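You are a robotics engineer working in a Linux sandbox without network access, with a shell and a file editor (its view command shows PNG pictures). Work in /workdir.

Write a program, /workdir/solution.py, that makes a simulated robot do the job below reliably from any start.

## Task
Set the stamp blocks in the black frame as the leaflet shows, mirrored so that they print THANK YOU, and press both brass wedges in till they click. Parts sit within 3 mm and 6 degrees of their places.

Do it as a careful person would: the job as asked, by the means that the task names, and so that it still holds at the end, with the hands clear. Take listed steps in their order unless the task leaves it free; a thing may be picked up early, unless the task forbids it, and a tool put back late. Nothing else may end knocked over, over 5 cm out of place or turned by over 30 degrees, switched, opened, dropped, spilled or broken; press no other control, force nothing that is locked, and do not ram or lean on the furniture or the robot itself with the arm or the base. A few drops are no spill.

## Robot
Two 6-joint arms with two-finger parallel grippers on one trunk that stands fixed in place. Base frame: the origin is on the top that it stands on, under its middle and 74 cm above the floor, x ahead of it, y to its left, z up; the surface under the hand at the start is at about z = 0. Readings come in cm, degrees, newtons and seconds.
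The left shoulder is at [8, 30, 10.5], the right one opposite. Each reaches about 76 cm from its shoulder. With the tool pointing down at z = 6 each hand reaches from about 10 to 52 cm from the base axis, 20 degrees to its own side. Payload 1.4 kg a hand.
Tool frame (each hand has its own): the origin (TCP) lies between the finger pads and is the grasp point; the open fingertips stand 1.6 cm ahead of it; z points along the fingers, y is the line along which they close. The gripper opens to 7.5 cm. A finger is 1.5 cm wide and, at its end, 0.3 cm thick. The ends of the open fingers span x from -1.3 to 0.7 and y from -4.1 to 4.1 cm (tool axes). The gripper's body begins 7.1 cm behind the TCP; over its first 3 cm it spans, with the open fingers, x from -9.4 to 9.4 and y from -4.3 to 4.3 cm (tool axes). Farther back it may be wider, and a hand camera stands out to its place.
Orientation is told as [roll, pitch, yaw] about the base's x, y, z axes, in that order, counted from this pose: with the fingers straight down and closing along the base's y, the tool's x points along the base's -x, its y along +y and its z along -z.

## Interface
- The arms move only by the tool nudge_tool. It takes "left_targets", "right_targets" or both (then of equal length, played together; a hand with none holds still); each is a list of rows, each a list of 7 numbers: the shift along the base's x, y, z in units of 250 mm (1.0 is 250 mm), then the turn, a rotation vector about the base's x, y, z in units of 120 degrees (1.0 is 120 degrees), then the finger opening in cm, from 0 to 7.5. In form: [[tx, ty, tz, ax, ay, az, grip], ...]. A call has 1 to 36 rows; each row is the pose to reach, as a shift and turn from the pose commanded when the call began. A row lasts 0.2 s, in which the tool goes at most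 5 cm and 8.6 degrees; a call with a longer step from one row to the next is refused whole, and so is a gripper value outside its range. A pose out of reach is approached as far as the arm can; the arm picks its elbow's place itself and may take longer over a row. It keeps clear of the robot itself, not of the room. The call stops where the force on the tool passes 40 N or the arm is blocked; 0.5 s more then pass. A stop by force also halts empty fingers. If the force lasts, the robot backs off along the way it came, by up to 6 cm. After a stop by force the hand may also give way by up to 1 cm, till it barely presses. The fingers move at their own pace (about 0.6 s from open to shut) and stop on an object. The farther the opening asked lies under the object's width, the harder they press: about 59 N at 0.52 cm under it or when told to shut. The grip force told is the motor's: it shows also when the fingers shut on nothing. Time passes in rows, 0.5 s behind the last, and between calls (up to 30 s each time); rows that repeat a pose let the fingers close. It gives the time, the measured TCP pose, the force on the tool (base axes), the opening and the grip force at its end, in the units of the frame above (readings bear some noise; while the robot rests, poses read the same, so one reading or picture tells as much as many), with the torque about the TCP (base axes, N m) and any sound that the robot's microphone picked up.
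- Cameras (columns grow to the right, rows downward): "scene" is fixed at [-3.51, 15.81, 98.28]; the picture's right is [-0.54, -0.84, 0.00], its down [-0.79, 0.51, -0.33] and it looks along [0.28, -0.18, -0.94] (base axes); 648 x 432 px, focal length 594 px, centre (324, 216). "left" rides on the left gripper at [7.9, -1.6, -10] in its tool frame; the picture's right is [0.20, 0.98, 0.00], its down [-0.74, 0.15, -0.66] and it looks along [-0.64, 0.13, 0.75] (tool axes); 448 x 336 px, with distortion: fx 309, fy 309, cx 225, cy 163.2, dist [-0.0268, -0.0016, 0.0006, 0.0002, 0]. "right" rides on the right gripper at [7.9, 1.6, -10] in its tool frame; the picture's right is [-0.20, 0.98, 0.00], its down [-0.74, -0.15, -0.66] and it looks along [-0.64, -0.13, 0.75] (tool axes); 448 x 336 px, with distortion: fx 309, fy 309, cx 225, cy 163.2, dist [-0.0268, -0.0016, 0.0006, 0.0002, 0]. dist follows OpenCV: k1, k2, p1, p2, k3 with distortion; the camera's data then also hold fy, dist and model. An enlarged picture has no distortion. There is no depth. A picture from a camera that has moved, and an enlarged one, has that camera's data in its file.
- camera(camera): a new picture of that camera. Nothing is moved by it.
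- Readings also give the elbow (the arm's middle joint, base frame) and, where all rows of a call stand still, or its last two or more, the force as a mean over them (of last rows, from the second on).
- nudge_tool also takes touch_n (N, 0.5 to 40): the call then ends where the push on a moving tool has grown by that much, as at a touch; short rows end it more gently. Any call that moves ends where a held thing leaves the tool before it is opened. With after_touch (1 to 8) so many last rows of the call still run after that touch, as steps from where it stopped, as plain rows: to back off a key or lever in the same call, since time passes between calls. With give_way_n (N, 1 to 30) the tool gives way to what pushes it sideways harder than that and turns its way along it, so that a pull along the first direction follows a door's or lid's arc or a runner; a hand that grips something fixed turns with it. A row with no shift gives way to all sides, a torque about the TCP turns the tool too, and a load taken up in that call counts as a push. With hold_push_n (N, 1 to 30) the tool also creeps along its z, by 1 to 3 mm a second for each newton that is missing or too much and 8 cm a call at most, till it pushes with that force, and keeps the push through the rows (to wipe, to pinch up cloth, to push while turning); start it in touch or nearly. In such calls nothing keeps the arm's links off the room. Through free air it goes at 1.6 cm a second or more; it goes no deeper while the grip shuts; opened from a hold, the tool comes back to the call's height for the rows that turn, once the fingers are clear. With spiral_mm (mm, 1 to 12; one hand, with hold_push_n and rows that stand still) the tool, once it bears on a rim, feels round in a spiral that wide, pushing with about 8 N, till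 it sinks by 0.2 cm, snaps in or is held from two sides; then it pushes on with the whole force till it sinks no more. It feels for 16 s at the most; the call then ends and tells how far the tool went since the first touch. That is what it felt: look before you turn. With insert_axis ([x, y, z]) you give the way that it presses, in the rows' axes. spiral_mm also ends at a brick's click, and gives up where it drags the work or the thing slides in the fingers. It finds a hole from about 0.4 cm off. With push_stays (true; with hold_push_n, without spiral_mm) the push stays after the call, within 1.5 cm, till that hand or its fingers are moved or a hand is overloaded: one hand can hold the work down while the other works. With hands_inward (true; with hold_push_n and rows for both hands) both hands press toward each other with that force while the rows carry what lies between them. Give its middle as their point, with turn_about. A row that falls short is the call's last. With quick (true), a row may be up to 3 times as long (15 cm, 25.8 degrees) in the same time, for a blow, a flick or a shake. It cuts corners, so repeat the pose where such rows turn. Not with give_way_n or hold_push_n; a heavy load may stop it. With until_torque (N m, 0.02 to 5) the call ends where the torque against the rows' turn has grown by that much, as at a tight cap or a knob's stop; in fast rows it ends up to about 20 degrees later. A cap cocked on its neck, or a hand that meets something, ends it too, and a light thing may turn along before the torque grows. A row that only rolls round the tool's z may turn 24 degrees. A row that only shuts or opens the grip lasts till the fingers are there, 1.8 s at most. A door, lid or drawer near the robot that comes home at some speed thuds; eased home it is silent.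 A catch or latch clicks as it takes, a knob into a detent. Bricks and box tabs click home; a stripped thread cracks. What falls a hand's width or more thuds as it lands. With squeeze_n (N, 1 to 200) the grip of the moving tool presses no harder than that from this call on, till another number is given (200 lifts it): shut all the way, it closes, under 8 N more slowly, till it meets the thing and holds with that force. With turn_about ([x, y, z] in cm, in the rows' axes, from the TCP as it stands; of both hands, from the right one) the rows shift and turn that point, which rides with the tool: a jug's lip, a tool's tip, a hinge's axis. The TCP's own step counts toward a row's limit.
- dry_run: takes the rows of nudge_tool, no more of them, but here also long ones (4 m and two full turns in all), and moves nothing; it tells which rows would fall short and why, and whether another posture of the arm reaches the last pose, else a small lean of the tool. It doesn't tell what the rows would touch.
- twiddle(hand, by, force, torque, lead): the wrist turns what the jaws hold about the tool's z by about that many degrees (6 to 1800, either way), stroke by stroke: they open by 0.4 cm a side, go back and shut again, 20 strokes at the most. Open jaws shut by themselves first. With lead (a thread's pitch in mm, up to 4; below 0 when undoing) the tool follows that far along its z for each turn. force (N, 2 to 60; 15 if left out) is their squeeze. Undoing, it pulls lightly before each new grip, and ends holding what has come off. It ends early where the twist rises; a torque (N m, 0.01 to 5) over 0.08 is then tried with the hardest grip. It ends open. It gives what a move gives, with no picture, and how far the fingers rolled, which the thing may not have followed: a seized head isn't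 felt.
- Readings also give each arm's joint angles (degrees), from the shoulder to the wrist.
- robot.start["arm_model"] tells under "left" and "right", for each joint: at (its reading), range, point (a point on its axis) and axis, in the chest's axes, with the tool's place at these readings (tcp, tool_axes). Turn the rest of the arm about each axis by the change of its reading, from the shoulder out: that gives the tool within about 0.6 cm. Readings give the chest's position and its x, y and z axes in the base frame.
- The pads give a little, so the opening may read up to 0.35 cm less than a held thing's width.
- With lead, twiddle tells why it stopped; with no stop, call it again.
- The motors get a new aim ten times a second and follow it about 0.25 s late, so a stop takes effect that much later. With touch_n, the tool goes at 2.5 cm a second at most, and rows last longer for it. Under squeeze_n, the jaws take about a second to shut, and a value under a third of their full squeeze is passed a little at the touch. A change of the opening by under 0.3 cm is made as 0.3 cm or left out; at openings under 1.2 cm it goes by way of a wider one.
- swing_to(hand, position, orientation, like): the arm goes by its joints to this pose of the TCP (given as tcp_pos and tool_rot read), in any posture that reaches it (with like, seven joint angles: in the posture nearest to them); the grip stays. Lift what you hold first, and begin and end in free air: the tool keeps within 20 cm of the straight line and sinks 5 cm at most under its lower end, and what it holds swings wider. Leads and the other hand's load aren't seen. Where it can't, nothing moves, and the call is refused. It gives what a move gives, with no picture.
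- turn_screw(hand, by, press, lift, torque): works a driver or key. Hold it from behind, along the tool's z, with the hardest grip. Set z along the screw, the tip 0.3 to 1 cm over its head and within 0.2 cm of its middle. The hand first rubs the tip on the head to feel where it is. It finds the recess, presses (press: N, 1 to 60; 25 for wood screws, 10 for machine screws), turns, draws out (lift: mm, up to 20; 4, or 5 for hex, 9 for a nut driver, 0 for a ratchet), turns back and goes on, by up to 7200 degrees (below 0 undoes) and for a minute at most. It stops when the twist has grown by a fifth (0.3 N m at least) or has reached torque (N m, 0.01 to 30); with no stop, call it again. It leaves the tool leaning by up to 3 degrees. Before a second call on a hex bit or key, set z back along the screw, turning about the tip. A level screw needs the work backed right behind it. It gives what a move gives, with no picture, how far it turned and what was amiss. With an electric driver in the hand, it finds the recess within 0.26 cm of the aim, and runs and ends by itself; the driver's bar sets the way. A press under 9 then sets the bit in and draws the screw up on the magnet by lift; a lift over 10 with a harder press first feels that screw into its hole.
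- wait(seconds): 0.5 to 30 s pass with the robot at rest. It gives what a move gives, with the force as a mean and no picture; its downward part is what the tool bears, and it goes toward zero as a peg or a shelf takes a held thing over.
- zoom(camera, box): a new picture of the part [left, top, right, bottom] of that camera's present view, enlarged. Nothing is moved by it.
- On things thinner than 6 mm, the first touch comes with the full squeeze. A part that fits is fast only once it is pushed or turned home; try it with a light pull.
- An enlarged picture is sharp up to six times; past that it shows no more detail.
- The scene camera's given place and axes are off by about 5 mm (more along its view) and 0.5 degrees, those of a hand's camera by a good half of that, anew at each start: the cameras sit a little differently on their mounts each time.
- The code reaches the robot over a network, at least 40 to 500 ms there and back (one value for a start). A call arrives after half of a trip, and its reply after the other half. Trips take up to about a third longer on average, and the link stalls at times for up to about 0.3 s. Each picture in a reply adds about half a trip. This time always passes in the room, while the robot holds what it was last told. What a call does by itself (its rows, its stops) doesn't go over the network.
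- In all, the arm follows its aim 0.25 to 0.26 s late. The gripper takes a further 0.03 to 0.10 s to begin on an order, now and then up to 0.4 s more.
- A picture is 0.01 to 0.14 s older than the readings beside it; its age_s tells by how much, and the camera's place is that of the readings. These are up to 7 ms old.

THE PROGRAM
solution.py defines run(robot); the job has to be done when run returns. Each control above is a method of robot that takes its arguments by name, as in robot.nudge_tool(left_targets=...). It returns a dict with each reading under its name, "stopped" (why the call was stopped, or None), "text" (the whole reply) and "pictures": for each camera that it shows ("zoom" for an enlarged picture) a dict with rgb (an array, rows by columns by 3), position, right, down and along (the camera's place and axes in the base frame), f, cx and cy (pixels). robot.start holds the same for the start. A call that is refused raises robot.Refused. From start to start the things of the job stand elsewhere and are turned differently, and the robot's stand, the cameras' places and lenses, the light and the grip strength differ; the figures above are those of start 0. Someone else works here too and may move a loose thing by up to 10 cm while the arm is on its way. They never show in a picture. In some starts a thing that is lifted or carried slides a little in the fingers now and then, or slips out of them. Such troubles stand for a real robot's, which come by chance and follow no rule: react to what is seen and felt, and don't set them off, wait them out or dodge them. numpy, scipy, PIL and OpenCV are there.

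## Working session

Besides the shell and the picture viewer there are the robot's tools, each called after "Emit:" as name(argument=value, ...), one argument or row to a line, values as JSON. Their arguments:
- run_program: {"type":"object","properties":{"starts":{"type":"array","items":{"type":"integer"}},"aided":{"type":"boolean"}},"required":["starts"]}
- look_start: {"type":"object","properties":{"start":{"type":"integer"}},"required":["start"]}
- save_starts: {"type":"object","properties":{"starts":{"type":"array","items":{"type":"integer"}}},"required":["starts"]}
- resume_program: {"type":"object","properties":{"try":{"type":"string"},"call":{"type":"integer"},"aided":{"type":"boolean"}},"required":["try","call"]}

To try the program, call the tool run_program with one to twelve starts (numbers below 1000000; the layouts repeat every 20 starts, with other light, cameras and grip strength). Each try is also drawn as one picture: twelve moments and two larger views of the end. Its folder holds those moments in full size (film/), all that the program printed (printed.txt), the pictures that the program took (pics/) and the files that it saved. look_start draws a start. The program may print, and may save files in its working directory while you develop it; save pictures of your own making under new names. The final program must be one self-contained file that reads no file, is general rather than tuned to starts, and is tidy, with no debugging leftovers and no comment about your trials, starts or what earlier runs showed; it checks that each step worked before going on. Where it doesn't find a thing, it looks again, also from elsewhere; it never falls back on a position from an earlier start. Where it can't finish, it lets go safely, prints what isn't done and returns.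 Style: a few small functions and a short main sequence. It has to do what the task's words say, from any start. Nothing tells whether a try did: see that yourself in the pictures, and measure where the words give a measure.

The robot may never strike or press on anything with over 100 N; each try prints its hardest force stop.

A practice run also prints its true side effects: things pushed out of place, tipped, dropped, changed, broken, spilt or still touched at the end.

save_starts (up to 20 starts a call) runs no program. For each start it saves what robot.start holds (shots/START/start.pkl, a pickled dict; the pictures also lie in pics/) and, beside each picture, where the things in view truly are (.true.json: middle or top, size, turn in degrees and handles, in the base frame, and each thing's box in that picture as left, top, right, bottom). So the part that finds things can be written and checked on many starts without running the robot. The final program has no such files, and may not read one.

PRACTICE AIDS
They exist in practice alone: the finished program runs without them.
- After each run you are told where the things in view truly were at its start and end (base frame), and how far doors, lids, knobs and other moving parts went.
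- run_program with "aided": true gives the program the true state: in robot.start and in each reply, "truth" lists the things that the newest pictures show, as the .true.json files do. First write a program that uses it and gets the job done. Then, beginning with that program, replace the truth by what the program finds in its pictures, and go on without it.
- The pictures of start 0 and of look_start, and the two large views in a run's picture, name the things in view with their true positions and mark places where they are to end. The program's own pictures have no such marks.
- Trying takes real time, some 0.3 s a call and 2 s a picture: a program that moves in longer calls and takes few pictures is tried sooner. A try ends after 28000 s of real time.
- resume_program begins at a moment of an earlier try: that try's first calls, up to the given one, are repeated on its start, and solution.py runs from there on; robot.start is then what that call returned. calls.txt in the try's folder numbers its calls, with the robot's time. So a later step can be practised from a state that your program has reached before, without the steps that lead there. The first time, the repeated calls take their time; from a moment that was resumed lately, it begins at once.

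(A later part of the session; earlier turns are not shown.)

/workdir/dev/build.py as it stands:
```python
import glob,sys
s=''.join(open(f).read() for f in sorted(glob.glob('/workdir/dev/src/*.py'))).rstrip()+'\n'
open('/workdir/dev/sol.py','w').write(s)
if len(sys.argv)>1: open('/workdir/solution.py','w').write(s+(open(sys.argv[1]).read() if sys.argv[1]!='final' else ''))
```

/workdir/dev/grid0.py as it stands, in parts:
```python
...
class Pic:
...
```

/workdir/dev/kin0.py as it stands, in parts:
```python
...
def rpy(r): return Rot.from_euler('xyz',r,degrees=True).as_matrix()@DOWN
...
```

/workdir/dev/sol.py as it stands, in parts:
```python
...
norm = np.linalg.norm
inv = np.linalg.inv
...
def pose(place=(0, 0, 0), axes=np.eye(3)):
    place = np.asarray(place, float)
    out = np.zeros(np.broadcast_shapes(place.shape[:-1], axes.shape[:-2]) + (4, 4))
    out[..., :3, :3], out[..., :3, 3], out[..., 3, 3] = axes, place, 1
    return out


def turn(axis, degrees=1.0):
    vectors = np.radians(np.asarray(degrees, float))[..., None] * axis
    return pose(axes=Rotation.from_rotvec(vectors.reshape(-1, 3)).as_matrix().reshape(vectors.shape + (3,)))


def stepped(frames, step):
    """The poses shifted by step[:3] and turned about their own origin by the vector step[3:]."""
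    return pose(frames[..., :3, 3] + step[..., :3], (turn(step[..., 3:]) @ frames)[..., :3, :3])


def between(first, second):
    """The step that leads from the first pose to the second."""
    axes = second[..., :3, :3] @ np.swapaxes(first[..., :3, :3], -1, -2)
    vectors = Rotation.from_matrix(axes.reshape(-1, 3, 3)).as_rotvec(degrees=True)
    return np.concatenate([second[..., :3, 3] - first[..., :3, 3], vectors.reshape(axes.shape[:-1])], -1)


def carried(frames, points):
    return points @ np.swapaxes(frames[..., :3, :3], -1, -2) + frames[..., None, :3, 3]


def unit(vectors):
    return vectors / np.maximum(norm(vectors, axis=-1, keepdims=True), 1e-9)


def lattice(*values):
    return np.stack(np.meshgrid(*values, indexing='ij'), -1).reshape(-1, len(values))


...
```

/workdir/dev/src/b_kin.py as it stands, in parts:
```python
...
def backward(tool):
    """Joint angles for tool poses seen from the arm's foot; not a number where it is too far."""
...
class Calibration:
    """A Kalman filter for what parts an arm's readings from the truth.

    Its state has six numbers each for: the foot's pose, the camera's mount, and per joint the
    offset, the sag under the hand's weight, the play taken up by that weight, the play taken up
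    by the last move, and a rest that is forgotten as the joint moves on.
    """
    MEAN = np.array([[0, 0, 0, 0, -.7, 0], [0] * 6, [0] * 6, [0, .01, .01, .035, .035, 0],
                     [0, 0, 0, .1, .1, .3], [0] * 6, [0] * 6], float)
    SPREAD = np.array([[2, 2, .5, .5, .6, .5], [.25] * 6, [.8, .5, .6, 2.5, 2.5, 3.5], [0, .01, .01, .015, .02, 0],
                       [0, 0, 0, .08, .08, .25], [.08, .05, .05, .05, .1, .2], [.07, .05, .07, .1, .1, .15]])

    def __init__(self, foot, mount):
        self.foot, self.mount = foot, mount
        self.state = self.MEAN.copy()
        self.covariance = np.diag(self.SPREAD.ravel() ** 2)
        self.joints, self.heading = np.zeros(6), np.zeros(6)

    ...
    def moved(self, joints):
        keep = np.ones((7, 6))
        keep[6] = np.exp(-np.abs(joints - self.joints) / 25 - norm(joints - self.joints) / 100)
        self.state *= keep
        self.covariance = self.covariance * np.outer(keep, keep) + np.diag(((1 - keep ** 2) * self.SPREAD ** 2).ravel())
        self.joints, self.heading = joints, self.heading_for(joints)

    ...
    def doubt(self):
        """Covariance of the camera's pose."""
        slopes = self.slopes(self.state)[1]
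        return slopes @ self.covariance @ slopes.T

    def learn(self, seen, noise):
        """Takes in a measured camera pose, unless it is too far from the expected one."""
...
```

```bash
cd /workdir; cat dev/grid0.py; cat dev/a7.py; cat dev/mont.py
```

```text
import numpy as np, cv2
from scipy.spatial.transform import Rotation as Rot
from kin0 import pose
class Pic:
    def __init__(s,p):
        s.f,s.c=p['f'],np.array([p['cx'],p['cy']]); s.rgb=p['rgb']
        if 'dist' in p:
            K=np.array([[s.f,0,s.c[0]],[0,p['fy'],s.c[1]],[0,0,1]]); K2=K.copy(); K2[1,1]=s.f
            m=cv2.initUndistortRectifyMap(K,np.array(p['dist']),None,K2,s.rgb.shape[1::-1],cv2.CV_32FC1)
            s.rgb=cv2.remap(s.rgb,*m,cv2.INTER_CUBIC,borderMode=cv2.BORDER_REPLICATE)
        s.T=pose(p['position'],Rot.from_matrix(np.array([p['right'],p['down'],p['along']]).T).as_matrix())
    def rays(s,uv): return np.c_[(uv-s.c)/s.f,np.ones(len(uv))]
    def proj(s,P,T=None):
        T=s.T if T is None else T
        Q=(P-T[:3,3])@T[:3,:3]; return Q[...,:2]/Q[...,2:]*s.f+s.c
def blue(rgb):
    x=cv2.GaussianBlur(rgb.astype('f4'),(0,0),1.2)+4
    return (x[...,2]>1.25*x[...,0])&(x[...,2]>1.03*x[...,1])&(x[...,2]>30)
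from scipy import ndimage as ndi
def ridges(pic,sig=1.1):
    m=cv2.erode(blue(pic.rgb).astype('u1'),np.ones((5,5),'u1'))>0
    g=np.log(pic.rgb.astype('f4')@np.float32([.5,.5,0])+8)
    gx,gy,gxx,gxy,gyy=(ndi.gaussian_filter(g,sig,order=o,truncate=5) for o in ((0,1),(1,0),(0,2),(1,1),(2,0)))
    wt=np.maximum(-gxx-gyy,0)*m
    a,b=(cv2.GaussianBlur(h*wt,(0,0),1.5) for h in (gyy-gxx,-2*gxy))
    th=0.5*np.arctan2(b,a); nx,ny=np.cos(th),np.sin(th)
    cur=gxx*nx*nx+2*gxy*nx*ny+gyy*ny*ny; oth=gxx+gyy-cur
    t=-(gx*nx+gy*ny)/np.minimum(cur,-1e-6)
    k=m&(cur<-0.006)&(np.abs(t)<0.55)&(np.abs(oth)<-0.3*cur); k[:4]=k[-4:]=False; k[:,:4]=k[:,-4:]=False
    v,u=np.nonzero(k); n=np.c_[nx[k],ny[k]]
    return np.c_[u,v]+n*t[k][:,None],n,-cur[k]
def grid_pose(pic,T,dbg=False):
    """T: camera prior in the mat frame (origin: grid corner, z=0 on top)"""
    uv,n,w=ridges(pic); r=pic.rays(uv); R=T[:3,:3].copy(); h=T[2,3]
    d=r@R.T; k=(-d[:,2]/np.linalg.norm(d,axis=1))**2*pic.f/h>6
    uv,n,w,r=uv[k],n[k],w[k],r[k]
    if len(r)<200: return None
    pl=np.cross(r,np.c_[-n[:,1],n[:,0],0*w]); pl/=np.linalg.norm(pl,axis=1)[:,None]
    E=np.eye(3); ii=np.arange(len(r))
    for s in (.15,.1,.06,.05,.05,.05):
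        m=pl@R.T; fam=np.argmin(np.abs(m[:,:2]),1); e=m[ii,fam]; J=np.cross(m,E[fam])
        W=np.minimum(w,.04)/(1+(e/s)**2)**2; lam=.01*W.sum()
        R=Rot.from_rotvec(-np.linalg.solve(J.T@(J*W[:,None])+lam*E,J.T@(W*e)+lam*Rot.from_matrix(R@T[:3,:3].T).as_rotvec())).as_matrix()@R
    k=np.abs(e)<.15; r,w,ac=r[k],w[k],1-fam[k]; ii=np.arange(len(r)); d=r@R.T
    if len(r)<200: return None
    xy=d[:,:2]/-d[:,2:]; w=w.copy(); W0=np.minimum(w,.04)
    seeds=xy[::len(xy)//40]; near=np.linalg.norm(xy-seeds[:,None],axis=2)*h
    dist=near[np.minimum(*[(near[:,ac==a]<3)@W0[ac==a] for a in (0,1)]).argmax()]
    x=xy[ii,ac]; W=W0*np.exp(-(dist/3)**2)
    hs=h+np.arange(-3,3,.1); Z=np.exp(2j*np.pi*hs[:,None]*x)*W
    Z=np.stack([Z[:,ac==a].sum(1) for a in (0,1)],1); b=np.abs(Z).sum(1).argmax()
    p=T[:3,3].copy(); p[2]=hs[b]; p[:2]+=(-np.angle(Z[b])/2/np.pi-p[:2]+.5)%1-.5
    for s,rad in ((.25,3),(.15,3),(.15,4),(.15,5.5),(.15,7),(.15,9),(.15,12),(.12,16),(.1,25),(.07,99),(.05,99),(.04,99),(.04,99)):
        d=r@R.T; t=p[2]/-d[:,2]; X=p+d*t[:,None]; x=X[ii,ac]; e=x-np.round(x)
        g=E[ac]-E[2]*(d[ii,ac]/d[:,2])[:,None]; J=np.c_[g,np.cross(X-p,g)]
        W=W0/(t*np.linalg.norm(g,axis=1))**2/(1+(e/s)**2)**2*(dist<rad)
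        H=J.T@(J*W[:,None]); dx=-np.linalg.solve(H+np.diag([1e-5]*3+[1e-2]*3)*W.sum(),J.T@(W*e)); p+=dx[:3]; R=Rot.from_rotvec(dx[3:]).as_matrix()@R
    good=np.abs(e)<.06
    # which line is which
    v,u=np.nonzero(blue(pic.rgb)[::4,::4]); d=pic.rays(np.c_[u,v]*4.)@R.T; B=(p+d*(p[2]/-d[:,2:]))[d[:,2]<-.4]
    G=X[good]; k=np.round(x[good]); ag=ac[good]; lw=np.log(w[good]*t[good]); lw-=lw.mean()
    best=[]
    for sx in range(-4,5):
        for sy in range(-4,5):
            s=np.array([sx,sy]); b=B[:,:2]+s; g=G[:,:2]+s
            sc=(lw*((k+s[ag])%5==0)).sum()/len(k)*5
            sc-=10*(np.abs(g-[22,10])>[22.2,10.2]).any(1).mean()+10*(np.abs(b-[22,10])>[24.3,12.3]).any(1).mean()+10*(np.abs(b-[22,8.5])<[6.1,4.6]).all(1).mean()
            best.append((sc-.003*(sx*sx+sy*sy),sx,sy))
    best.sort(reverse=True); p[:2]+=best[0][1:]
    return pose(p,R),dict(n=good.sum(),frac=good.mean(),rms=e[good].std(),margin=best[0][0]-best[1][0],score=best[0][0],H=H)
import sys,pickle; sys.path.insert(0,'/workdir/dev')
from sol import *
import kin0
np.set_printoptions(precision=2,suppress=True,linewidth=200)
D=pickle.load(open('/workdir/dev/cal.pkl','rb'))
def go(show=False,noise=np.diag([.03]*3+[.08]*3)**2):
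  E=[];S=[];chi=[]
  for st,(start,res) in D.items():
    for hand,sg in (('left',1),('right',-1)):
        rs=[r for r in res if r['hand']==hand and r['info']['frac']>.7]
        mount=np.mean([inv(r['tool'])@r['read'] for r in rs],0); mount=pose(mount[:3,3],Rotation.from_matrix(mount[:3,:3]).as_matrix())
        C=Calibration(pose([6,30*sg,0]),mount); e=[]
        for r in rs:
            q=backward(inv(C.foot)@r['read']@inv(mount)); C.moved(q)
            d=between(C.camera(q),r['T']); tip=between(C.camera(q)@inv(mount),r['T']@inv(mount)); e.append([norm(d[:3]),norm(d[3:]),norm(tip[:3])]); chi.append(d@inv(C.doubt()+noise)@d)
            if not C.learn(r['T'],noise) and show: print('rej',st,hand,r['i'],d,r['info']['margin'])
        E.append(e[:24]); S.append(C.state)
        if show and st==0: print(q,r['q'],between(C.tool(C.joints_for(r['tool'])),r['tool']),mount[:3,3],np.sqrt(np.diag(C.covariance))[6:12])
  E=np.array(E)
  if show:
    print('pos',np.median(E[...,0],0)); print('rot',np.median(E[...,1],0)); print('tip',np.median(E[...,2],0)); print('chi',np.median(chi),np.percentile(chi,95))
    print(np.round(np.mean(S,0)*100,1)); print(np.round(np.std(S,0)*100,1))
  return np.median(E[:,6:],(0,1)),np.percentile(E[:,6:],90,(0,1))
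if __name__=='__main__': print(go(True))
import sys
from PIL import Image
def mont(files, cols, out, scale=1.0):
    ims=[Image.open(f).convert('RGB') for f in files]
    ims=[i.resize((int(i.width*scale),int(i.height*scale)),Image.LANCZOS) for i in ims]
    w=max(i.width for i in ims); h=max(i.height for i in ims)
    W=Image.new('RGB',(w*cols,h*((len(ims)+cols-1)//cols)))
    for k,im in enumerate(ims): W.paste(im,((k%cols)*w,(k//cols)*h))
    W.save(out)
if __name__=='__main__':
    mont(sys.argv[3:],int(sys.argv[1]),'/workdir/pics/m.png',float(sys.argv[2]))
```

View /workdir/start0/pics/000_scene.png

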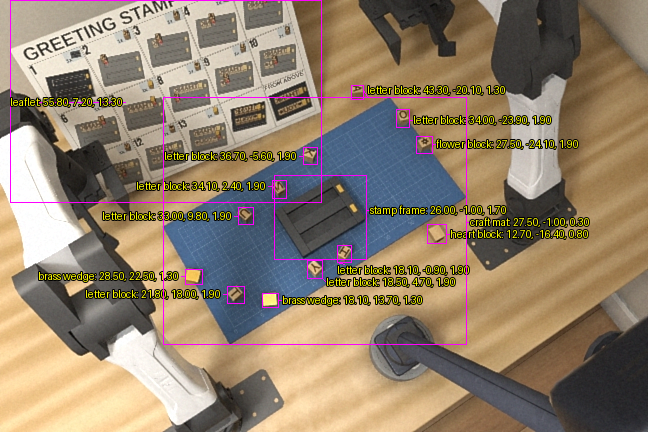

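```bash
cd /workdir; ls runs/003_start0/pics | head -40; ls runs/006_start0/pics | head -80 | tr '\n' ' '; python3 - <<'E'
import pickle,numpy as np
from PIL import Image
s,L=pickle.load(open('runs/006_start0/log.pkl','rb'))
ims=[l['pic']['rgb'] for l in L[:12]]
print([l['tag'] for l in L])
W=Image.new('RGB',(448*4,336*3))
for k,i in enumerate(ims): W.paste(Image.fromarray(i),((k%4)*448,(k//4)*336))
W.save('pics/m.png')
print(s['truth'][0], s['truth'][3])
E
```

```text
000_left.json
000_left.png
000_right.json
000_right.png
000_scene.json
000_scene.png
001_zoom.json
001_zoom.png
002_zoom.json
002_zoom.png
003_zoom.json
003_zoom.png
004_zoom.json
004_zoom.png
005_zoom.json
005_zoom.png
006_zoom.json
006_zoom.png
007_zoom.json
007_zoom.png
008_zoom.json
008_zoom.png
009_zoom.json
009_zoom.png
010_zoom.json
010_zoom.png
000_left.json 000_left.png 000_right.json 000_right.png 000_scene.json 000_scene.png 003_left.json 003_left.png 004_zoom.json 004_zoom.png 008_left.json 008_left.png 009_zoom.json 009_zoom.png 013_left.json 013_left.png 014_zoom.json 014_zoom.png 017_left.json 017_left.png 018_zoom.json 018_zoom.png 022_left.json 022_left.png 023_zoom.json 023_zoom.png 027_left.json 027_left.png 028_zoom.json 028_zoom.png 031_left.json 031_left.png 032_zoom.json 032_zoom.png 036_left.json 036_left.png 037_zoom.json 037_zoom.png 041_left.json 041_left.png 042_zoom.json 042_zoom.png 043_zoom.json 043_zoom.png 044_zoom.json 044_zoom.png 045_zoom.json 045_zoom.png 049_left.json 049_left.png 050_zoom.json 050_zoom.png 051_zoom.json 051_zoom.png 052_zoom.json 052_zoom.png 053_zoom.json 053_zoom.png 057_left.json 057_left.png 058_zoom.json 058_zoom.png 059_zoom.json 059_zoom.png 060_zoom.json 060_zoom.png 061_zoom.json 061_zoom.png 065_left.json 065_left.png 066_zoom.json 066_zoom.png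 067_zoom.json 067_zoom.png 068_zoom.json 068_zoom.png 069_zoom.json 069_zoom.png 074_right.json 074_right.png ['wedge', 'wedge', 'wedge', 'wedge', 'wedge', 'T', 'T', 'T', 'frame', 'frame', 'frame', 'frame', 'frame', 'frame', 'frame', 'frame', 'frame', 'frame', 'frame', 'frame', 'frame', 'frame', 'frame', 'frame', 'frame', 'frame', 'frame', 'frame']
{'name': 'letter block', 'centre': [36.7, -5.6, 1.9], 'size': [1.6, 2.0, 2.6], 'yaw': -54.0, 'tilt': 0, 'foot_top_z': [0.6, 3.2]} {'name': 'letter block', 'centre': [18.1, -0.9, 1.9], 'size': [1.6, 2.0, 2.6], 'yaw': 25.0, 'tilt': 0, 'foot_top_z': [0.6, 3.2]}
```

View /workdir/pics/m.png

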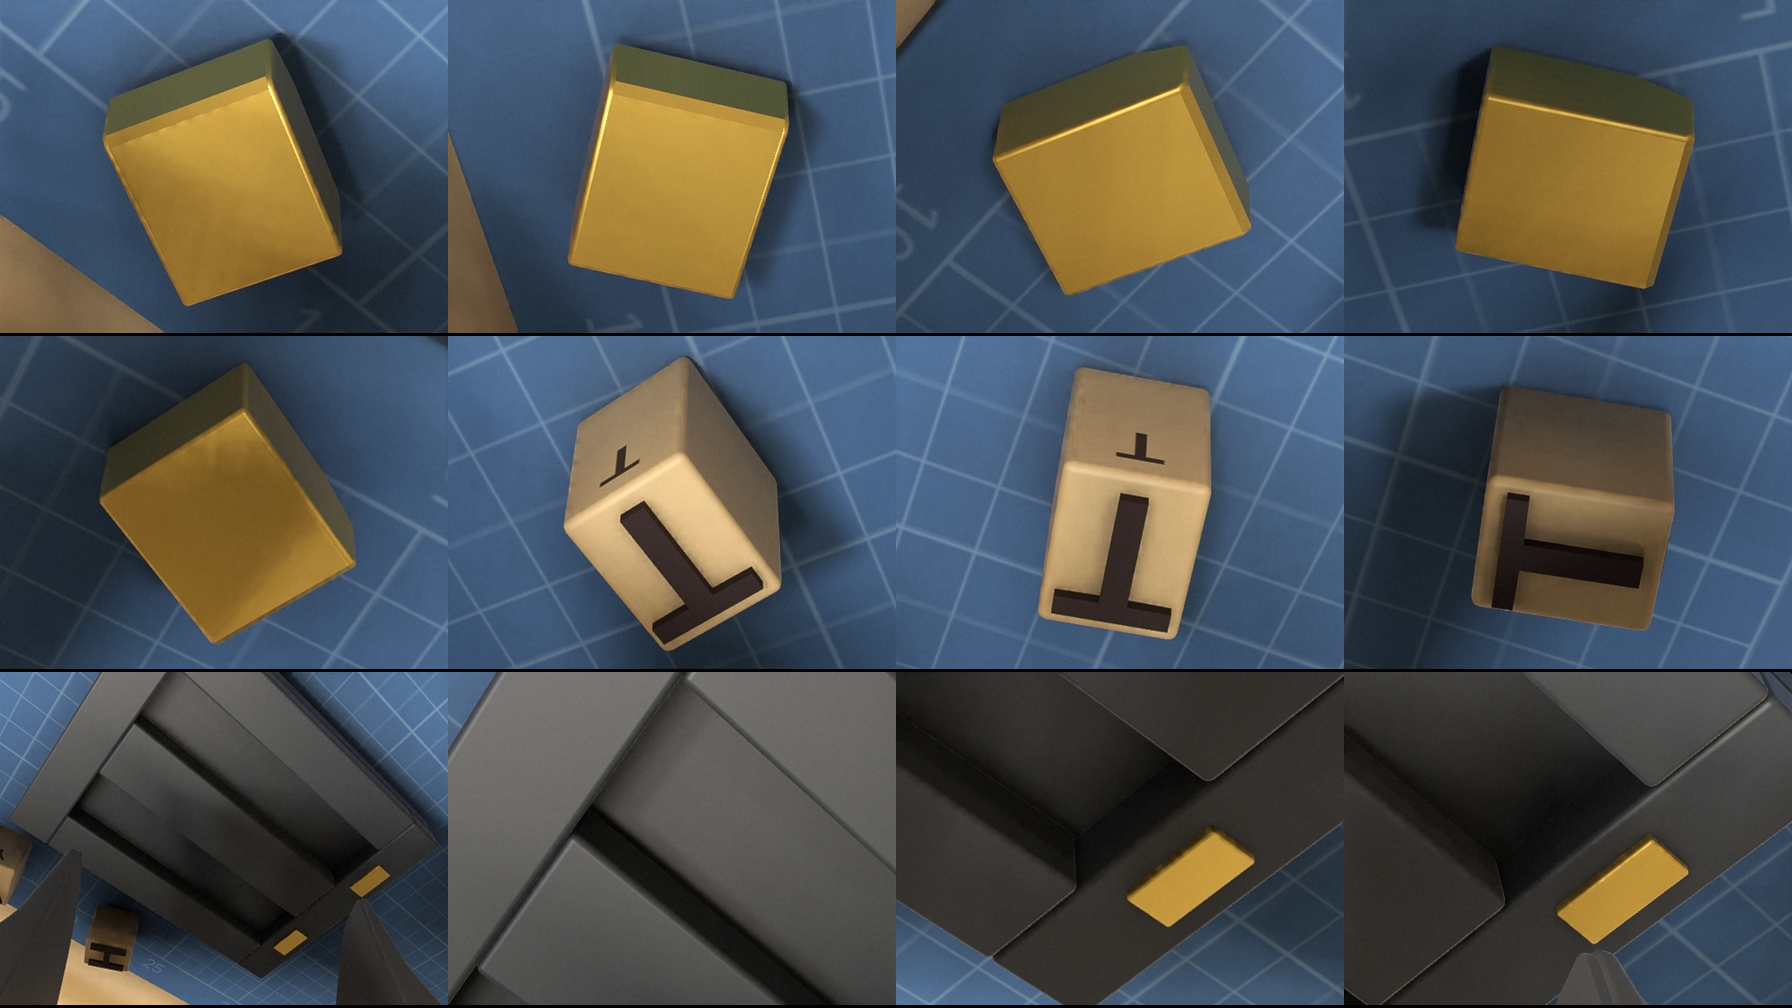

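```bash
cd /workdir; python3 dev/mont.py 3 0.95 runs/003_start0/pics/00[1-9]_zoom.png; python3 -c "
from PIL import Image; print(Image.open('/workdir/pics/m.png').size)"
```

```text
(1845, 1230)
```

View /workdir/pics/m.png

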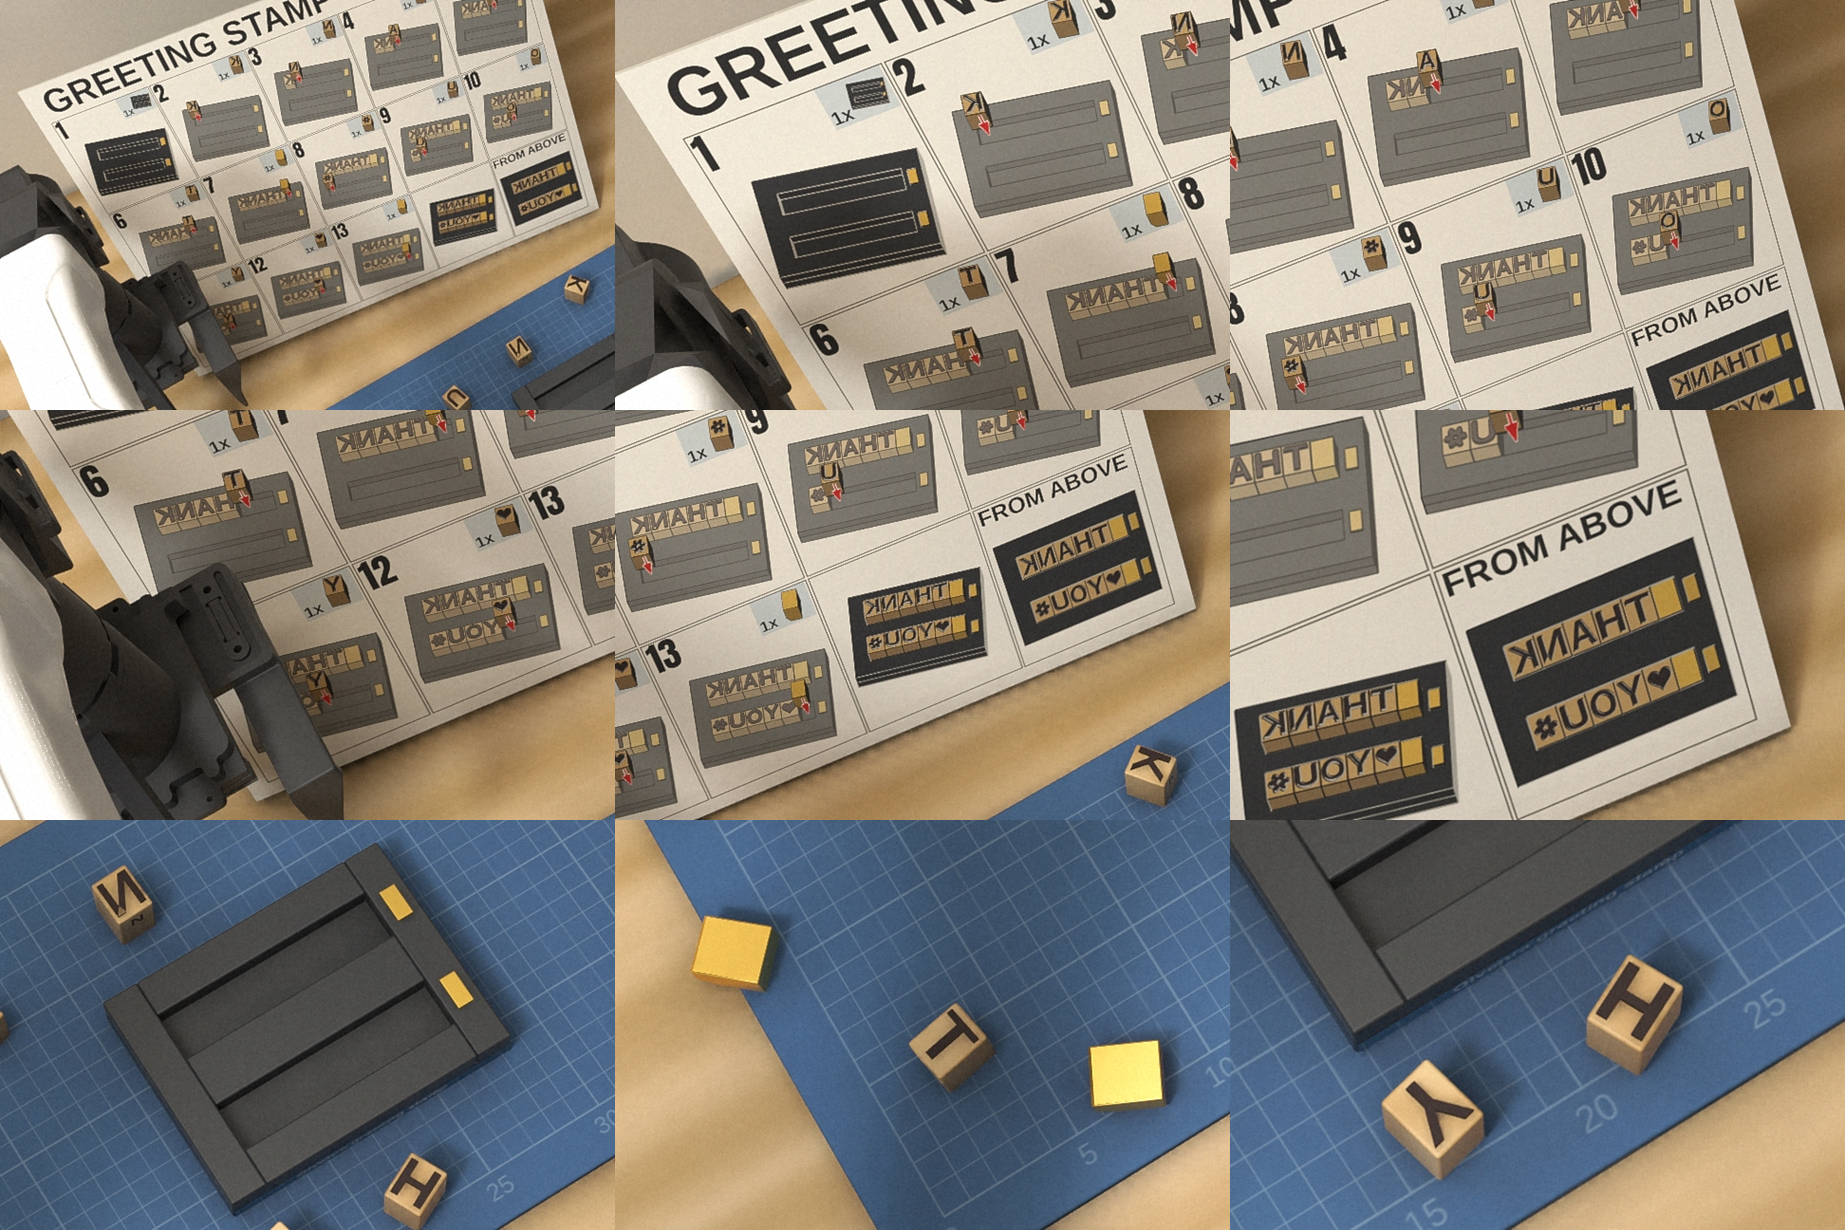

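```bash
cd /workdir; cat runs/006_start0/pics/003_left.json; echo; cat runs/006_start0/pics/004_zoom.json; echo; python3 - <<'E'
import pickle,numpy as np
for st in (0,7,17):
    s=pickle.load(open(f'shots/{st}/start.pkl','rb'))
    if st==0: print([k for k in s]); print(s['arm_model']['left'])
    print(s['chest position'], s['arm_model']['left']['joints'][0] if 'joints' in s['arm_model']['left'] else '', s['left_tcp_pos'], s['left_tool_rot'])
    print({k:(v if k!='rgb' else v.shape) for k,v in s['pictures']['left'].items()})
E
cat dev/a2.py; cat shots/0/pics/*scene*.true.json | head -c 1500
```

```text
{"position": [24.86, 19.35, 18.29], "right": [0.669, -0.7432, -0.005], "down": [-0.5553, -0.5042, 0.6613], "along": [-0.494, -0.4396, -0.7501], "f": 309.0, "cx": 225.0, "cy": 163.2, "fy": 309.0, "dist": [-0.0268, -0.0016, 0.0006, 0.0002, 0], "model": "radial", "age_s": 0.02}
{"position": [24.86, 19.35, 18.29], "right": [0.669, -0.7433, -0.005], "down": [-0.5553, -0.5043, 0.6613], "along": [-0.494, -0.4396, -0.7501], "f": 1596.2, "cx": 203.3, "cy": 551.0, "age_s": 0.026}
['stopped', 'text', 'time_s', 'left_tcp_pos', 'left_tool_rot', 'left_contact_force', 'left_moment', 'left_opening', 'left_gripper_force', 'left_joint angles', 'left_elbow', 'right_tcp_pos', 'right_tool_rot', 'right_contact_force', 'right_moment', 'right_opening', 'right_gripper_force', 'right_joint angles', 'right_elbow', 'chest position', 'chest axes', 'pictures', 'arm_model']
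{'at': [0.38, 25.5, 0.0, 76.35, 78.98, 89.57, 0.41], 'range': [[-148.0, 173.0], [-88.0, 118.0], [0.0, 0.0], [2.0, 175.0], [-88.0, 88.0], [2.0, 178.0], [-118.0, 118.0]], 'point': [[6.0, 30.0, -4.09], [8.0, 29.98, 0.0], [8.0, 29.98, 0.0], [19.36, 29.91, 23.83], [44.57, 29.74, 24.67], [48.42, 29.72, 17.22], [44.42, 29.72, 13.75]], 'axis': [[0.0, 0.0, -1.0], [0.0066, 1.0, 0.0], [0.0, 0.0, 0.0], [0.0066, 1.0, 0.0], [0.0066, 1.0, 0.0], [0.9999, -0.0066, -0.0145], [0.0145, 0.0073, 0.9999]], 'slides': [False, False, False, False, False, False, False], 'tcp': [39.83, 29.62, 0.71], 'tool_axes': [[-0.9999, -0.0004, 0.0145], [-0.0005, 1.0, -0.0073], [-0.0145, -0.0073, -0.9999]]}
[0.0, -0.0, 10.49]  [39.85, 29.62, 11.21] [-0.4, 0.8, 0.0]
{'position': array([32.02, 27.96, 21.37]), 'right': array([-0.2029,  0.9792, -0.0047]), 'down': array([0.7482, 0.1582, 0.6444]), 'along': array([ 0.6317,  0.1272, -0.7647]), 'f': 309.0, 'cx': 225.0, 'cy': 163.2, 'fy': 309.0, 'dist': array([-0.0268, -0.0016,  0.0006,  0.0002,  0.    ]), 'model': 'radial', 'age_s': 0.045, 'rgb': (336, 448, 3)}
[0.0, 0.0, 10.48]  [39.85, 29.64, 11.21] [-0.3, 0.9, 0.1]
{'position': array([32.03, 28.12, 21.36]), 'right': array([-0.2049,  0.9788, -0.002 ]), 'down': array([0.7489, 0.1581, 0.6436]), 'along': array([ 0.6301,  0.1305, -0.7654]), 'f': 309.0, 'cx': 225.0, 'cy': 163.2, 'fy': 309.0, 'dist': array([-0.0268, -0.0016,  0.0006,  0.0002,  0.    ]), 'model': 'radial', 'age_s': 0.023, 'rgb': (336, 448, 3)}
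[0.0, -0.0, 10.51]  [39.85, 29.65, 10.83] [-0.3, 0.8, 0.1]
{'position': array([32.05, 27.89, 21.01]), 'right': array([-0.2037,  0.9791, -0.0028]), 'down': array([0.7478, 0.1573, 0.6451]), 'along': array([ 0.632 ,  0.1293, -0.7641]), 'f': 309.0, 'cx': 225.0, 'cy': 163.2, 'fy': 309.0, 'dist': array([-0.0268, -0.0016,  0.0006,  0.0002,  0.    ]), 'model': 'radial', 'age_s': 0.015, 'rgb': (336, 448, 3)}
import sys,pickle,time; sys.path.insert(0,'/workdir/dev')
from kin0 import *; from grid0 import *
np.set_printoptions(precision=2,suppress=True,linewidth=200)
out={}
for st in (0,1,2,4,6,11):
  start,log=pickle.load(open(f'runs/005_start{st}/log.pkl','rb'))
  mc=[t for t in start['truth'] if t['name']=='craft mat'][0]['centre']
  M=pose([mc[0]-10,mc[1]+22,.6],Rot.from_euler('z',-90,degrees=True).as_matrix())
  res=[]
  #print(st,[(log[i]['pic']['f'],log[i]['pic']['cx'],log[i]['pic']['cy']) for i in (0,26)])
  for i,L in enumerate(log):
    pic=Pic(L['pic']); t0=time.time(); g=grid_pose(pic,np.linalg.inv(M)@pic.T)
    if g is None: print('none'); continue
    T=M@g[0]; info=g[1]
    r=L['ws'][-1]; h=L['hand']
    res.append(dict(hand=h,T=T,read=pic.T,tool=pose(r[h+'_tcp_pos'],rpy(r[h+'_tool_rot'])),q=np.array(r[h+'_joint angles'])[[0,1,3,4,5,6]],info=info,i=i,qc=L['q']))
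    if 0 and i%2==0 : print(st,i,h[0],T[:3,3]-pic.T[:3,3],np.degrees(Rot.from_matrix(pic.T[:3,:3].T@T[:3,:3]).as_rotvec()),{k:round(float(v),3) for k,v in info.items() if k!='H'},'%.2f'%(time.time()-t0))
  print(np.round(np.sort([r['info']['frac'] for r in res])[[0,1,2,3,4,6,8,12,25,-1]],2),np.round(np.sort([r['info']['margin'] for r in res])[[0,1,2,3,4,6,8,12,25,-1]],2))
  out[st]=({k:v for k,v in start.items() if k!='pictures'},res)
pickle.dump(out,open('dev/cal.pkl','wb'))
{"time_s": 0.0, "things": [{"name": "letter block", "centre": [36.7, -5.6, 1.9], "size": [1.6, 2.0, 2.6], "yaw": -54.0, "tilt": 0, "foot_top_z": [0.6, 3.2], "box": [303, 147, 317, 164]}, {"name": "letter block", "centre": [34.1, 2.4, 1.9], "size": [1.6, 2.0, 2.6], "yaw": -87.0, "tilt": 0, "foot_top_z": [0.6, 3.2], "box": [272, 180, 286, 198]}, {"name": "letter block", "centre": [43.3, -20.1, 1.3], "size": [1.6, 2.0, 2.6], "yaw": 151.0, "tilt": 0, "foot_top_z": [0.0, 2.6], "box": [351, 85, 363, 99]}, {"name": "letter block", "centre": [18.1, -0.9, 1.9], "size": [1.6, 2.0, 2.6], "yaw": 25.0, "tilt": 0, "foot_top_z": [0.6, 3.2], "box": [337, 245, 351, 262]}, {"name": "letter block", "centre": [21.8, 18.0, 1.9], "size": [1.6, 2.0, 2.6], "yaw": -170.0, "tilt": 0, "foot_top_z": [0.6, 3.2], "box": [227, 286, 244, 303]}, {"name": "flower block", "centre": [27.5, -24.1, 1.9], "size": [1.6, 2.0, 2.6], "yaw": 175.0, "tilt": 0, "foot_top_z": [0.6, 3.2], "box": [416, 136, 432, 153]}, {"name": "letter block", "centre": [33.0, 9.8, 1.9], "size": [1.6, 2.0, 2.6], "yaw": 106.0, "tilt": 0, "foot_top_z": [0.6, 3.2], "box": [238, 207, 253, 224]}, {"name": "letter block", "centre": [34.0, -23.9, 1.9], "size": [1.6, 2.0, 2.6], "yaw": -107.0, "tilt": 0, "foot_top_z": [0.6, 3.2], "box": [396, 109, 409, 127]}, {"name": "letter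 block", "centre": [18.5, 4.7, 1.9], "size": [1.6, 2.0, 2.6], "yaw": 103.0, "tilt": 0, "foot_top_z": [0.6, 3.2], "box": [307, 260, 322, 278]}, {"name": "heart block", "centre": 
```

```bash
cd /workdir; python3 - <<'E'
import re
p='dev/src/b_kin.py'; s=open(p).read()
a=s.index("    MEAN = np.array"); b=s.index("    def __init__(self, foot, mount)")
s=s[:a]+'''    MEAN = np.array([[0, 0, -.3, 0, -.8, 0], [0] * 6, [0] * 6, [0, .012, .006, .03, .035, 0],
                     [0, 0, 0, .05, .07, .04], [-.1, -.02, 0, 0, -.04, -.03], [0] * 6])
    SPREAD = np.array([[1.5, 1.5, .4, .5, .5, 1], [.25] * 6, [.8, .5, .6, 2.5, 2.5, 3.5], [0, .008, .008, .01, .012, 0],
                       [0, 0, 0, .06, .06, .1], [.05, .04, .04, .04, .05, .08], [.07, .05, .07, .1, .1, .15]])

'''+s[b:]
open(p,'w').write(s)
E
cat > dev/src/c_view.py <<'E'
# ---------------------------------------------------------------- pictures

MAT = np.array([24, 12, .6])
GRID = np.array([22, 10])


class View:
    """A picture, with its camera's pose and lens, and what in it is hidden by the fingers."""

    def __init__(self, picture):
        self.rgb = picture['rgb']
        self.focal, self.centre = picture['f'], np.array([picture['cx'], picture['cy']])
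        axes = np.stack([picture[name] for name in ('right', 'down', 'along')], 1)
        self.pose = pose(picture['position'], Rotation.from_matrix(axes).as_matrix())
        self.size = np.array(self.rgb.shape[1::-1])
        self.free = np.ones(self.rgb.shape[:2], np.uint8)
        self.shade = np.log(self.rgb.astype(np.float32) + 10)

    @property
    def eye(self):
        return self.pose[:3, 3]

    def pixels(self, points):
        local = (points - self.eye) @ self.pose[:3, :3]
        return local[..., :2] / np.maximum(local[..., 2:], .1) * self.focal + self.centre

    def rays(self, pixels):
        return np.concatenate([(pixels - self.centre) / self.focal, np.ones(pixels.shape[:-1] + (1,))], -1)

    def ground(self, pixels, height):
        rays = self.rays(pixels) @ self.pose[:3, :3].T
        return self.eye + rays * (height - self.eye[2]) / np.minimum(rays[..., 2:], -1e-3)

    def shows(self, points):
        return sample(self.free, self.pixels(points)) > 0

    def colours(self):
        """Masks of the mat's blue, of wood and brass, and of what has no colour."""
        red, green, blue = np.moveaxis(cv2.GaussianBlur(self.shade, (0, 0), 1.2), -1, 0)
        mat, warm = (blue - red > .22) & (blue - green > .03) & (blue > 3.6), red - blue > .36
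        return [mask & (self.free > 0) for mask in (mat, warm, ~mat & ~warm)]


def sample(image, pixels):
    """The image's values at these pixels; zero outside."""
    flat = np.clip(pixels, -9, 9999).reshape(-1, 2).astype(np.float32)
    padded = np.concatenate([flat, np.zeros((-len(flat) % 512 + 512, 2), np.float32)]).reshape(-1, 512, 2)
    values = cv2.remap(image, padded, None, cv2.INTER_LINEAR)
    return values.reshape((-1,) + image.shape[2:])[:len(flat)].reshape(pixels.shape[:-1] + image.shape[2:])


def find_pattern(votes, pattern, middle, reach, turns):
    """The level pose near middle at which a pattern of (x, y, half x, half y, weight) gathers most votes."""
    step, best = .25, (-np.inf, None)
    xs, ys = (np.arange(-side, side + .01, step) for side in reach)
    for angle in turns:
        frame = middle @ turn(Z, angle)
        points = carried(frame, lattice(xs, ys, [0]))
        above = votes(points).reshape(len(xs), len(ys)).astype(np.float32)
        score = sum(weight * ndimage.shift(cv2.boxFilter(above, -1, (int(2 * hy / step) | 1, int(2 * hx / step) | 1),
                                                         normalize=False, borderType=cv2.BORDER_CONSTANT),
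                                           (-x / step, -y / step), order=0) for x, y, hx, hy, weight in pattern)
        if score.max() > best[0]:
            best = score.max(), pose(points[score.argmax()], frame[:3, :3])
    return best[1]


def find_mat(view):
    """The pose of the mat's upper face, with x along its long side, to the robot's right."""
    blue, warm, _ = view.colours()
    image = blue.astype(np.float32) - warm
    pattern = [(0, 0, *MAT[:2], 2), (0, 0, *MAT[:2] + 2, -1)]
    found = pose([28, 0, MAT[2]]) @ turn(Z, -90)
    for reach, turns in (((50, 32), np.arange(-40, 41, 4)), ((30, 18), np.arange(-3, 3.1, .5))):
        found = find_pattern(lambda points: sample(image, view.pixels(points)), pattern, found, reach, turns)
    return found


def grid_marks(view):
    """Rays to points on the mat's light lines, the planes through those lines, and their strength."""
    grey = view.shade[..., :2].mean(-1)
    inside = ndimage.binary_erosion(view.colours()[0], np.ones((5, 5)))
    gx, gy, gxx, gxy, gyy = (ndimage.gaussian_filter(grey, 1.1, order=order, truncate=5)
                             for order in ((0, 1), (1, 0), (0, 2), (1, 1), (2, 0)))
    ridge = np.maximum(-gxx - gyy, 0) * inside
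    angle = np.arctan2(*(cv2.GaussianBlur(term * ridge, (0, 0), 1.5) for term in (-2 * gxy, gyy - gxx))) / 2
    nx, ny = np.cos(angle), np.sin(angle)
    strength = -(gxx * nx * nx + 2 * gxy * nx * ny + gyy * ny * ny)
    offset = (gx * nx + gy * ny) / np.maximum(strength, 1e-6)
    on = inside & (strength > .006) & (np.abs(offset) < .55) & (np.abs(gxx + gyy + strength) < .3 * strength)
    rays = view.rays(np.argwhere(on)[:, ::-1] + np.c_[nx[on], ny[on]] * offset[on][:, None])
    return rays, unit(np.cross(rays, np.c_[-ny[on], nx[on], 0 * nx[on]])), strength[on]


def square_up(camera, planes, weights):
    """Turns the camera till the lines run along the mat's axes; tells which axis each line crosses."""
    start = camera
    for scale in (.15, .1, .06, .05, .05, .05):
        normals = planes @ camera[:3, :3].T
        runs = np.abs(normals[:, :2]).argmin(1)
        errors, slopes = (normals * np.eye(3)[runs]).sum(1), np.cross(normals, np.eye(3)[runs])
        trust, hold = weights / (1 + (errors / scale) ** 2) ** 2, .01 * weights.sum()
        step = np.linalg.solve(slopes.T * trust @ slopes + hold * np.eye(3),
                               -slopes.T @ (trust * errors) - hold * np.radians(between(start, camera)[3:]))
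        camera = stepped(camera, np.r_[0, 0, 0, np.degrees(step)])
    return camera, np.eye(3)[1 - runs], np.abs(errors) < .15


def fit_grid(camera, rays, across, weights):
    """Moves the camera till the marks lie on whole centimetres, from a good patch outward."""
    flat = rays @ camera[:3, :3].T
    flat = flat / -flat[:, 2:]
    apart = norm(flat - flat[::len(flat) // 40, None], axis=2) * camera[2, 3]
    apart = apart[((apart < 3) * weights @ across[:, :2]).min(1).argmax()]
    heights = camera[2, 3] + np.arange(-3, 3, .1)
    waves = np.exp(2j * np.pi * heights[:, None] * (flat * across).sum(1) - (apart / 3) ** 2) * weights @ across[:, :2]
    best = np.abs(waves).sum(1).argmax()
    shift = (.5 - np.angle(waves[best]) / 2 / np.pi - camera[:2, 3]) % 1 - .5
    camera = pose([*camera[:2, 3] + shift, heights[best]], camera[:3, :3])
    for scale, reach in zip((.25, .15, .15, .15, .15, .15, .15, .12, .1, .07, .05, .04, .04),
                            (3, 3, 4, 5.5, 7, 9, 12, 16, 25, 99, 99, 99, 99)):
        ways = rays @ camera[:3, :3].T
        depths = camera[2, 3] / -ways[:, 2]
        marks = camera[:3, 3] + ways * depths[:, None]
        errors = ((marks * across).sum(1) + .5) % 1 - .5
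        pulls = across - Z * (ways * across).sum(1, keepdims=True) / ways[:, 2:]
        slopes = np.c_[pulls, np.radians(np.cross(marks - camera[:3, 3], pulls))]
        trust = weights * (apart < reach) / (depths * norm(pulls, axis=1) * (1 + (errors / scale) ** 2)) ** 2
        firmness = slopes.T * trust @ slopes + 5e-6 * (trust.sum() + 1e-9) * np.eye(6)
        camera = stepped(camera, -np.linalg.solve(firmness, slopes.T @ (trust * errors)))
    good = np.abs(errors) < .06
    return camera, marks, good, inv(firmness) * trust.sum() * .004 ** 2


def locate_camera(view, mat, doubt):
    """The camera's pose and its covariance by the mat's grid, or None where that isn't clear."""
    expected = inv(mat) @ view.pose
    rays, planes, strength = grid_marks(view)
    steep = (unit(rays) @ view.pose[2, :3]).clip(None, 0) ** 2 * view.focal / expected[2, 3] > 6
    if steep.sum() < 300:
        return None
    rays, strength = rays[steep], strength[steep]
    camera, across, straight = square_up(expected, planes[steep], strength.clip(0, .04))
    if straight.sum() < 250:
        return None
    rays, across, strength = rays[straight], across[straight], strength[straight]
    camera, marks, good, spread = fit_grid(camera, rays, across, strength.clip(0, .04))
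    if good.mean() < .7:
        return None

    # Which line is which follows from the bold fifth lines, the mat's rim and the expected pose.
    marks, across = marks[good], across[good]
    boldness = np.log(strength[good] * norm(marks - camera[:3, 3], axis=1))
    blue, warm = ((view.rays(np.argwhere(mask[::5, ::5])[:, ::-1] * 5.0) @ camera[:3, :3].T) for mask in view.colours()[:2])
    blue, warm = (camera[:2, 3] + (ways[:, :2] * camera[2, 3] / -ways[:, 2:])[ways[:, 2] < -.4] for ways in (blue, warm))
    shifts = lattice(np.arange(-5, 6), np.arange(-5, 6))[:, None]
    bold = np.round(((marks[:, :2] + shifts + GRID) * across[:, :2]).sum(-1)) % 5 == 0
    strays = ((np.abs(blue + shifts) > MAT[:2] + .2).any(-1).sum(1) + (np.abs(warm + shifts) < MAT[:2] - .2).all(-1).sum(1) / 3
              + (np.abs(marks[:, :2] + shifts) > GRID + .2).any(-1).sum(1) / 3)
    cameras = mat @ pose(shifts[:, 0] @ np.eye(3)[:2]) @ camera
    off = between(view.pose, cameras)[:, :2]
    score = (150 * (bold * (boldness - boldness.mean())).mean(1) - strays / 8
             - 5 * np.log(1 + (off @ inv(doubt[:2, :2] + .02 * np.eye(2)) * off).sum(1) / 8))
    if np.diff(np.sort(score)[-2:])[0] < 4:
        return None
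    axes = np.kron(np.eye(2), mat[:3, :3])
    return cameras[score.argmax()], axes @ spread @ axes.T + np.diag([.015] * 3 + [.05] * 3) ** 2


E
cat > dev/t_lock.py <<'E'
import sys,pickle,time; sys.path.insert(0,'/workdir/dev')
from sol import *
import grid0, kin0
np.set_printoptions(precision=2,suppress=True,linewidth=200)
for st in range(20):
    s=pickle.load(open(f'/workdir/shots/{st}/start.pkl','rb'))
    import json,glob
    tr=json.load(open(glob.glob(f'/workdir/shots/{st}/pics/*scene*.true.json')[0]))['things']
    mc=[t for t in tr if t['name']=='craft mat'][0]['centre']
    t0=time.time(); M=find_mat(View(s['pictures']['scene']))
    print(st,between(pose([mc[0],mc[1],.6])@turn(Z,-90),M)[[0,1,5]],'%.1f'%(time.time()-t0),end=' | ')
print()
E=[];chi=[];sp=[]
for st in (0,1,2,4,6,11):
  start,log=pickle.load(open(f'/workdir/runs/005_start{st}/log.pkl','rb'))
  M=find_mat(View(start['pictures']['scene']))
  for hand,sg in (('left',1),('right',-1)):
    mount=inv(pose(start[hand+'_tcp_pos'],kin0.rpy(start[hand+'_tool_rot'])))@View(start['pictures'][hand]).pose
    C=Calibration(pose([6,30*sg,0]),mount); o=''; e=[]
    for L in log:
        if L['hand']!=hand: continue
        p=dict(L['pic']); p['rgb']=grid0.Pic(p).rgb; v=View(p)
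        q=backward(inv(C.foot)@v.pose@inv(mount)); C.moved(q); v.pose=C.camera(q)
        r=locate_camera(v,M,C.doubt())
        if r is None: o+='-'; continue
        d=between(v.pose,r[0]); tip=between(v.pose@inv(mount),r[0]@inv(mount)); e.append([norm(d[:3]),norm(d[3:]),norm(tip[:3])]); chi.append(d@inv(C.doubt()+r[1])@d); sp.append(np.sqrt(np.diag(r[1])))
        o+='.' if C.learn(*r) else 'R'
    print(st,hand,o,C.state[0]); E.append(e[:18])
E=np.array(E); print(np.median(E,0).T); print('chi',np.percentile(chi,[50,90,99])); print(np.percentile(sp,[10,50,90],0))
E
python3 dev/build.py; python3 dev/t_lock.py
```

```text
0 [-0.25 -1.    0.  ] 0.3 | 1 [0.75 0.75 0.  ] 0.2 | 2 [-1.   1.5  0.5] 0.2 | 3 [-0.25  0.    0.  ] 0.2 | 4 [ 0.5  -0.25 -0.5 ] 0.2 | 5 [ 0.25 -0.5   0.  ] 0.2 | 6 [ 0.25 -0.25  0.5 ] 0.2 | 7 [0.5 0.5 0.5] 0.2 | 8 [-0.75  0.25  0.  ] 0.1 | 9 [-0.5   1.25  0.  ] 0.2 | 10 [-0.75 -1.   -0.5 ] 0.1 | 11 [-1.   -0.25  0.  ] 0.1 | 12 [-0.75 -0.25  0.  ] 0.1 | 13 [0.5 0.5 0. ] 0.1 | 14 [-0.5  0.   0.5] 0.2 | 15 [-0.25 -0.25  0.  ] 0.2 | 16 [-1.25 -0.5   0.  ] 0.1 | 17 [-1.25  1.5  -1.  ] 0.1 | 18 [-0.   -0.25 -0.5 ] 0.1 | 19 [-0.25 -0.5   0.5 ] 0.1 | 
0 left .......................... [ 0.51 -0.63 -0.24  0.12 -1.43  0.52]
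0 right --........................ [-0.19 -0.98 -0.26 -0.01 -0.46  0.29]
1 left .......................... [ 2.03  0.7  -0.23 -0.13 -0.78 -0.39]
1 right .......................... [ 0.16  0.59 -0.18 -0.43 -1.24 -0.35]
2 left .......................... [-1.39  1.44 -0.12 -0.09 -0.96 -0.  ]
2 right .......................... [-1.04  1.1  -0.16 -0.35 -0.86 -0.07]
4 left .......................... [ 0.97  0.42 -0.31  0.08 -1.4  -0.34]
4 right .......................... [ 1.78 -0.03 -0.63 -0.12 -0.78  0.07]
6 left .......................... [ 0.56 -0.36 -0.33  0.2  -1.32  0.67]
6 right .......................... [-1.36 -0.88 -0.18 -0.41 -0.39 -0.16]
11 left .......................... [-0.14 -0.19 -0.19  0.27 -0.72 -0.17]
11 right ......................-..R [-1.12 -0.31 -0.27 -0.3  -0.48 -0.21]
[[1.16 0.28 0.21 0.14 0.09 0.07 0.08 0.06 0.07 0.1  0.1  0.06 0.07 0.06 0.06 0.08 0.05 0.08]
 [3.2  0.56 0.26 0.24 0.28 0.17 0.17 0.16 0.12 0.2  0.19 0.14 0.19 0.13 0.16 0.16 0.12 0.22]
 [1.23 0.27 0.19 0.11 0.07 0.06 0.05 0.05 0.07 0.07 0.07 0.04 0.05 0.07 0.05 0.05 0.04 0.06]]
chi [1.56 3.89 8.34]
[[0.04 0.04 0.03 0.1  0.12 0.07]
 [0.06 0.05 0.04 0.13 0.15 0.08]
 [0.08 0.08 0.06 0.19 0.19 0.1 ]]
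```

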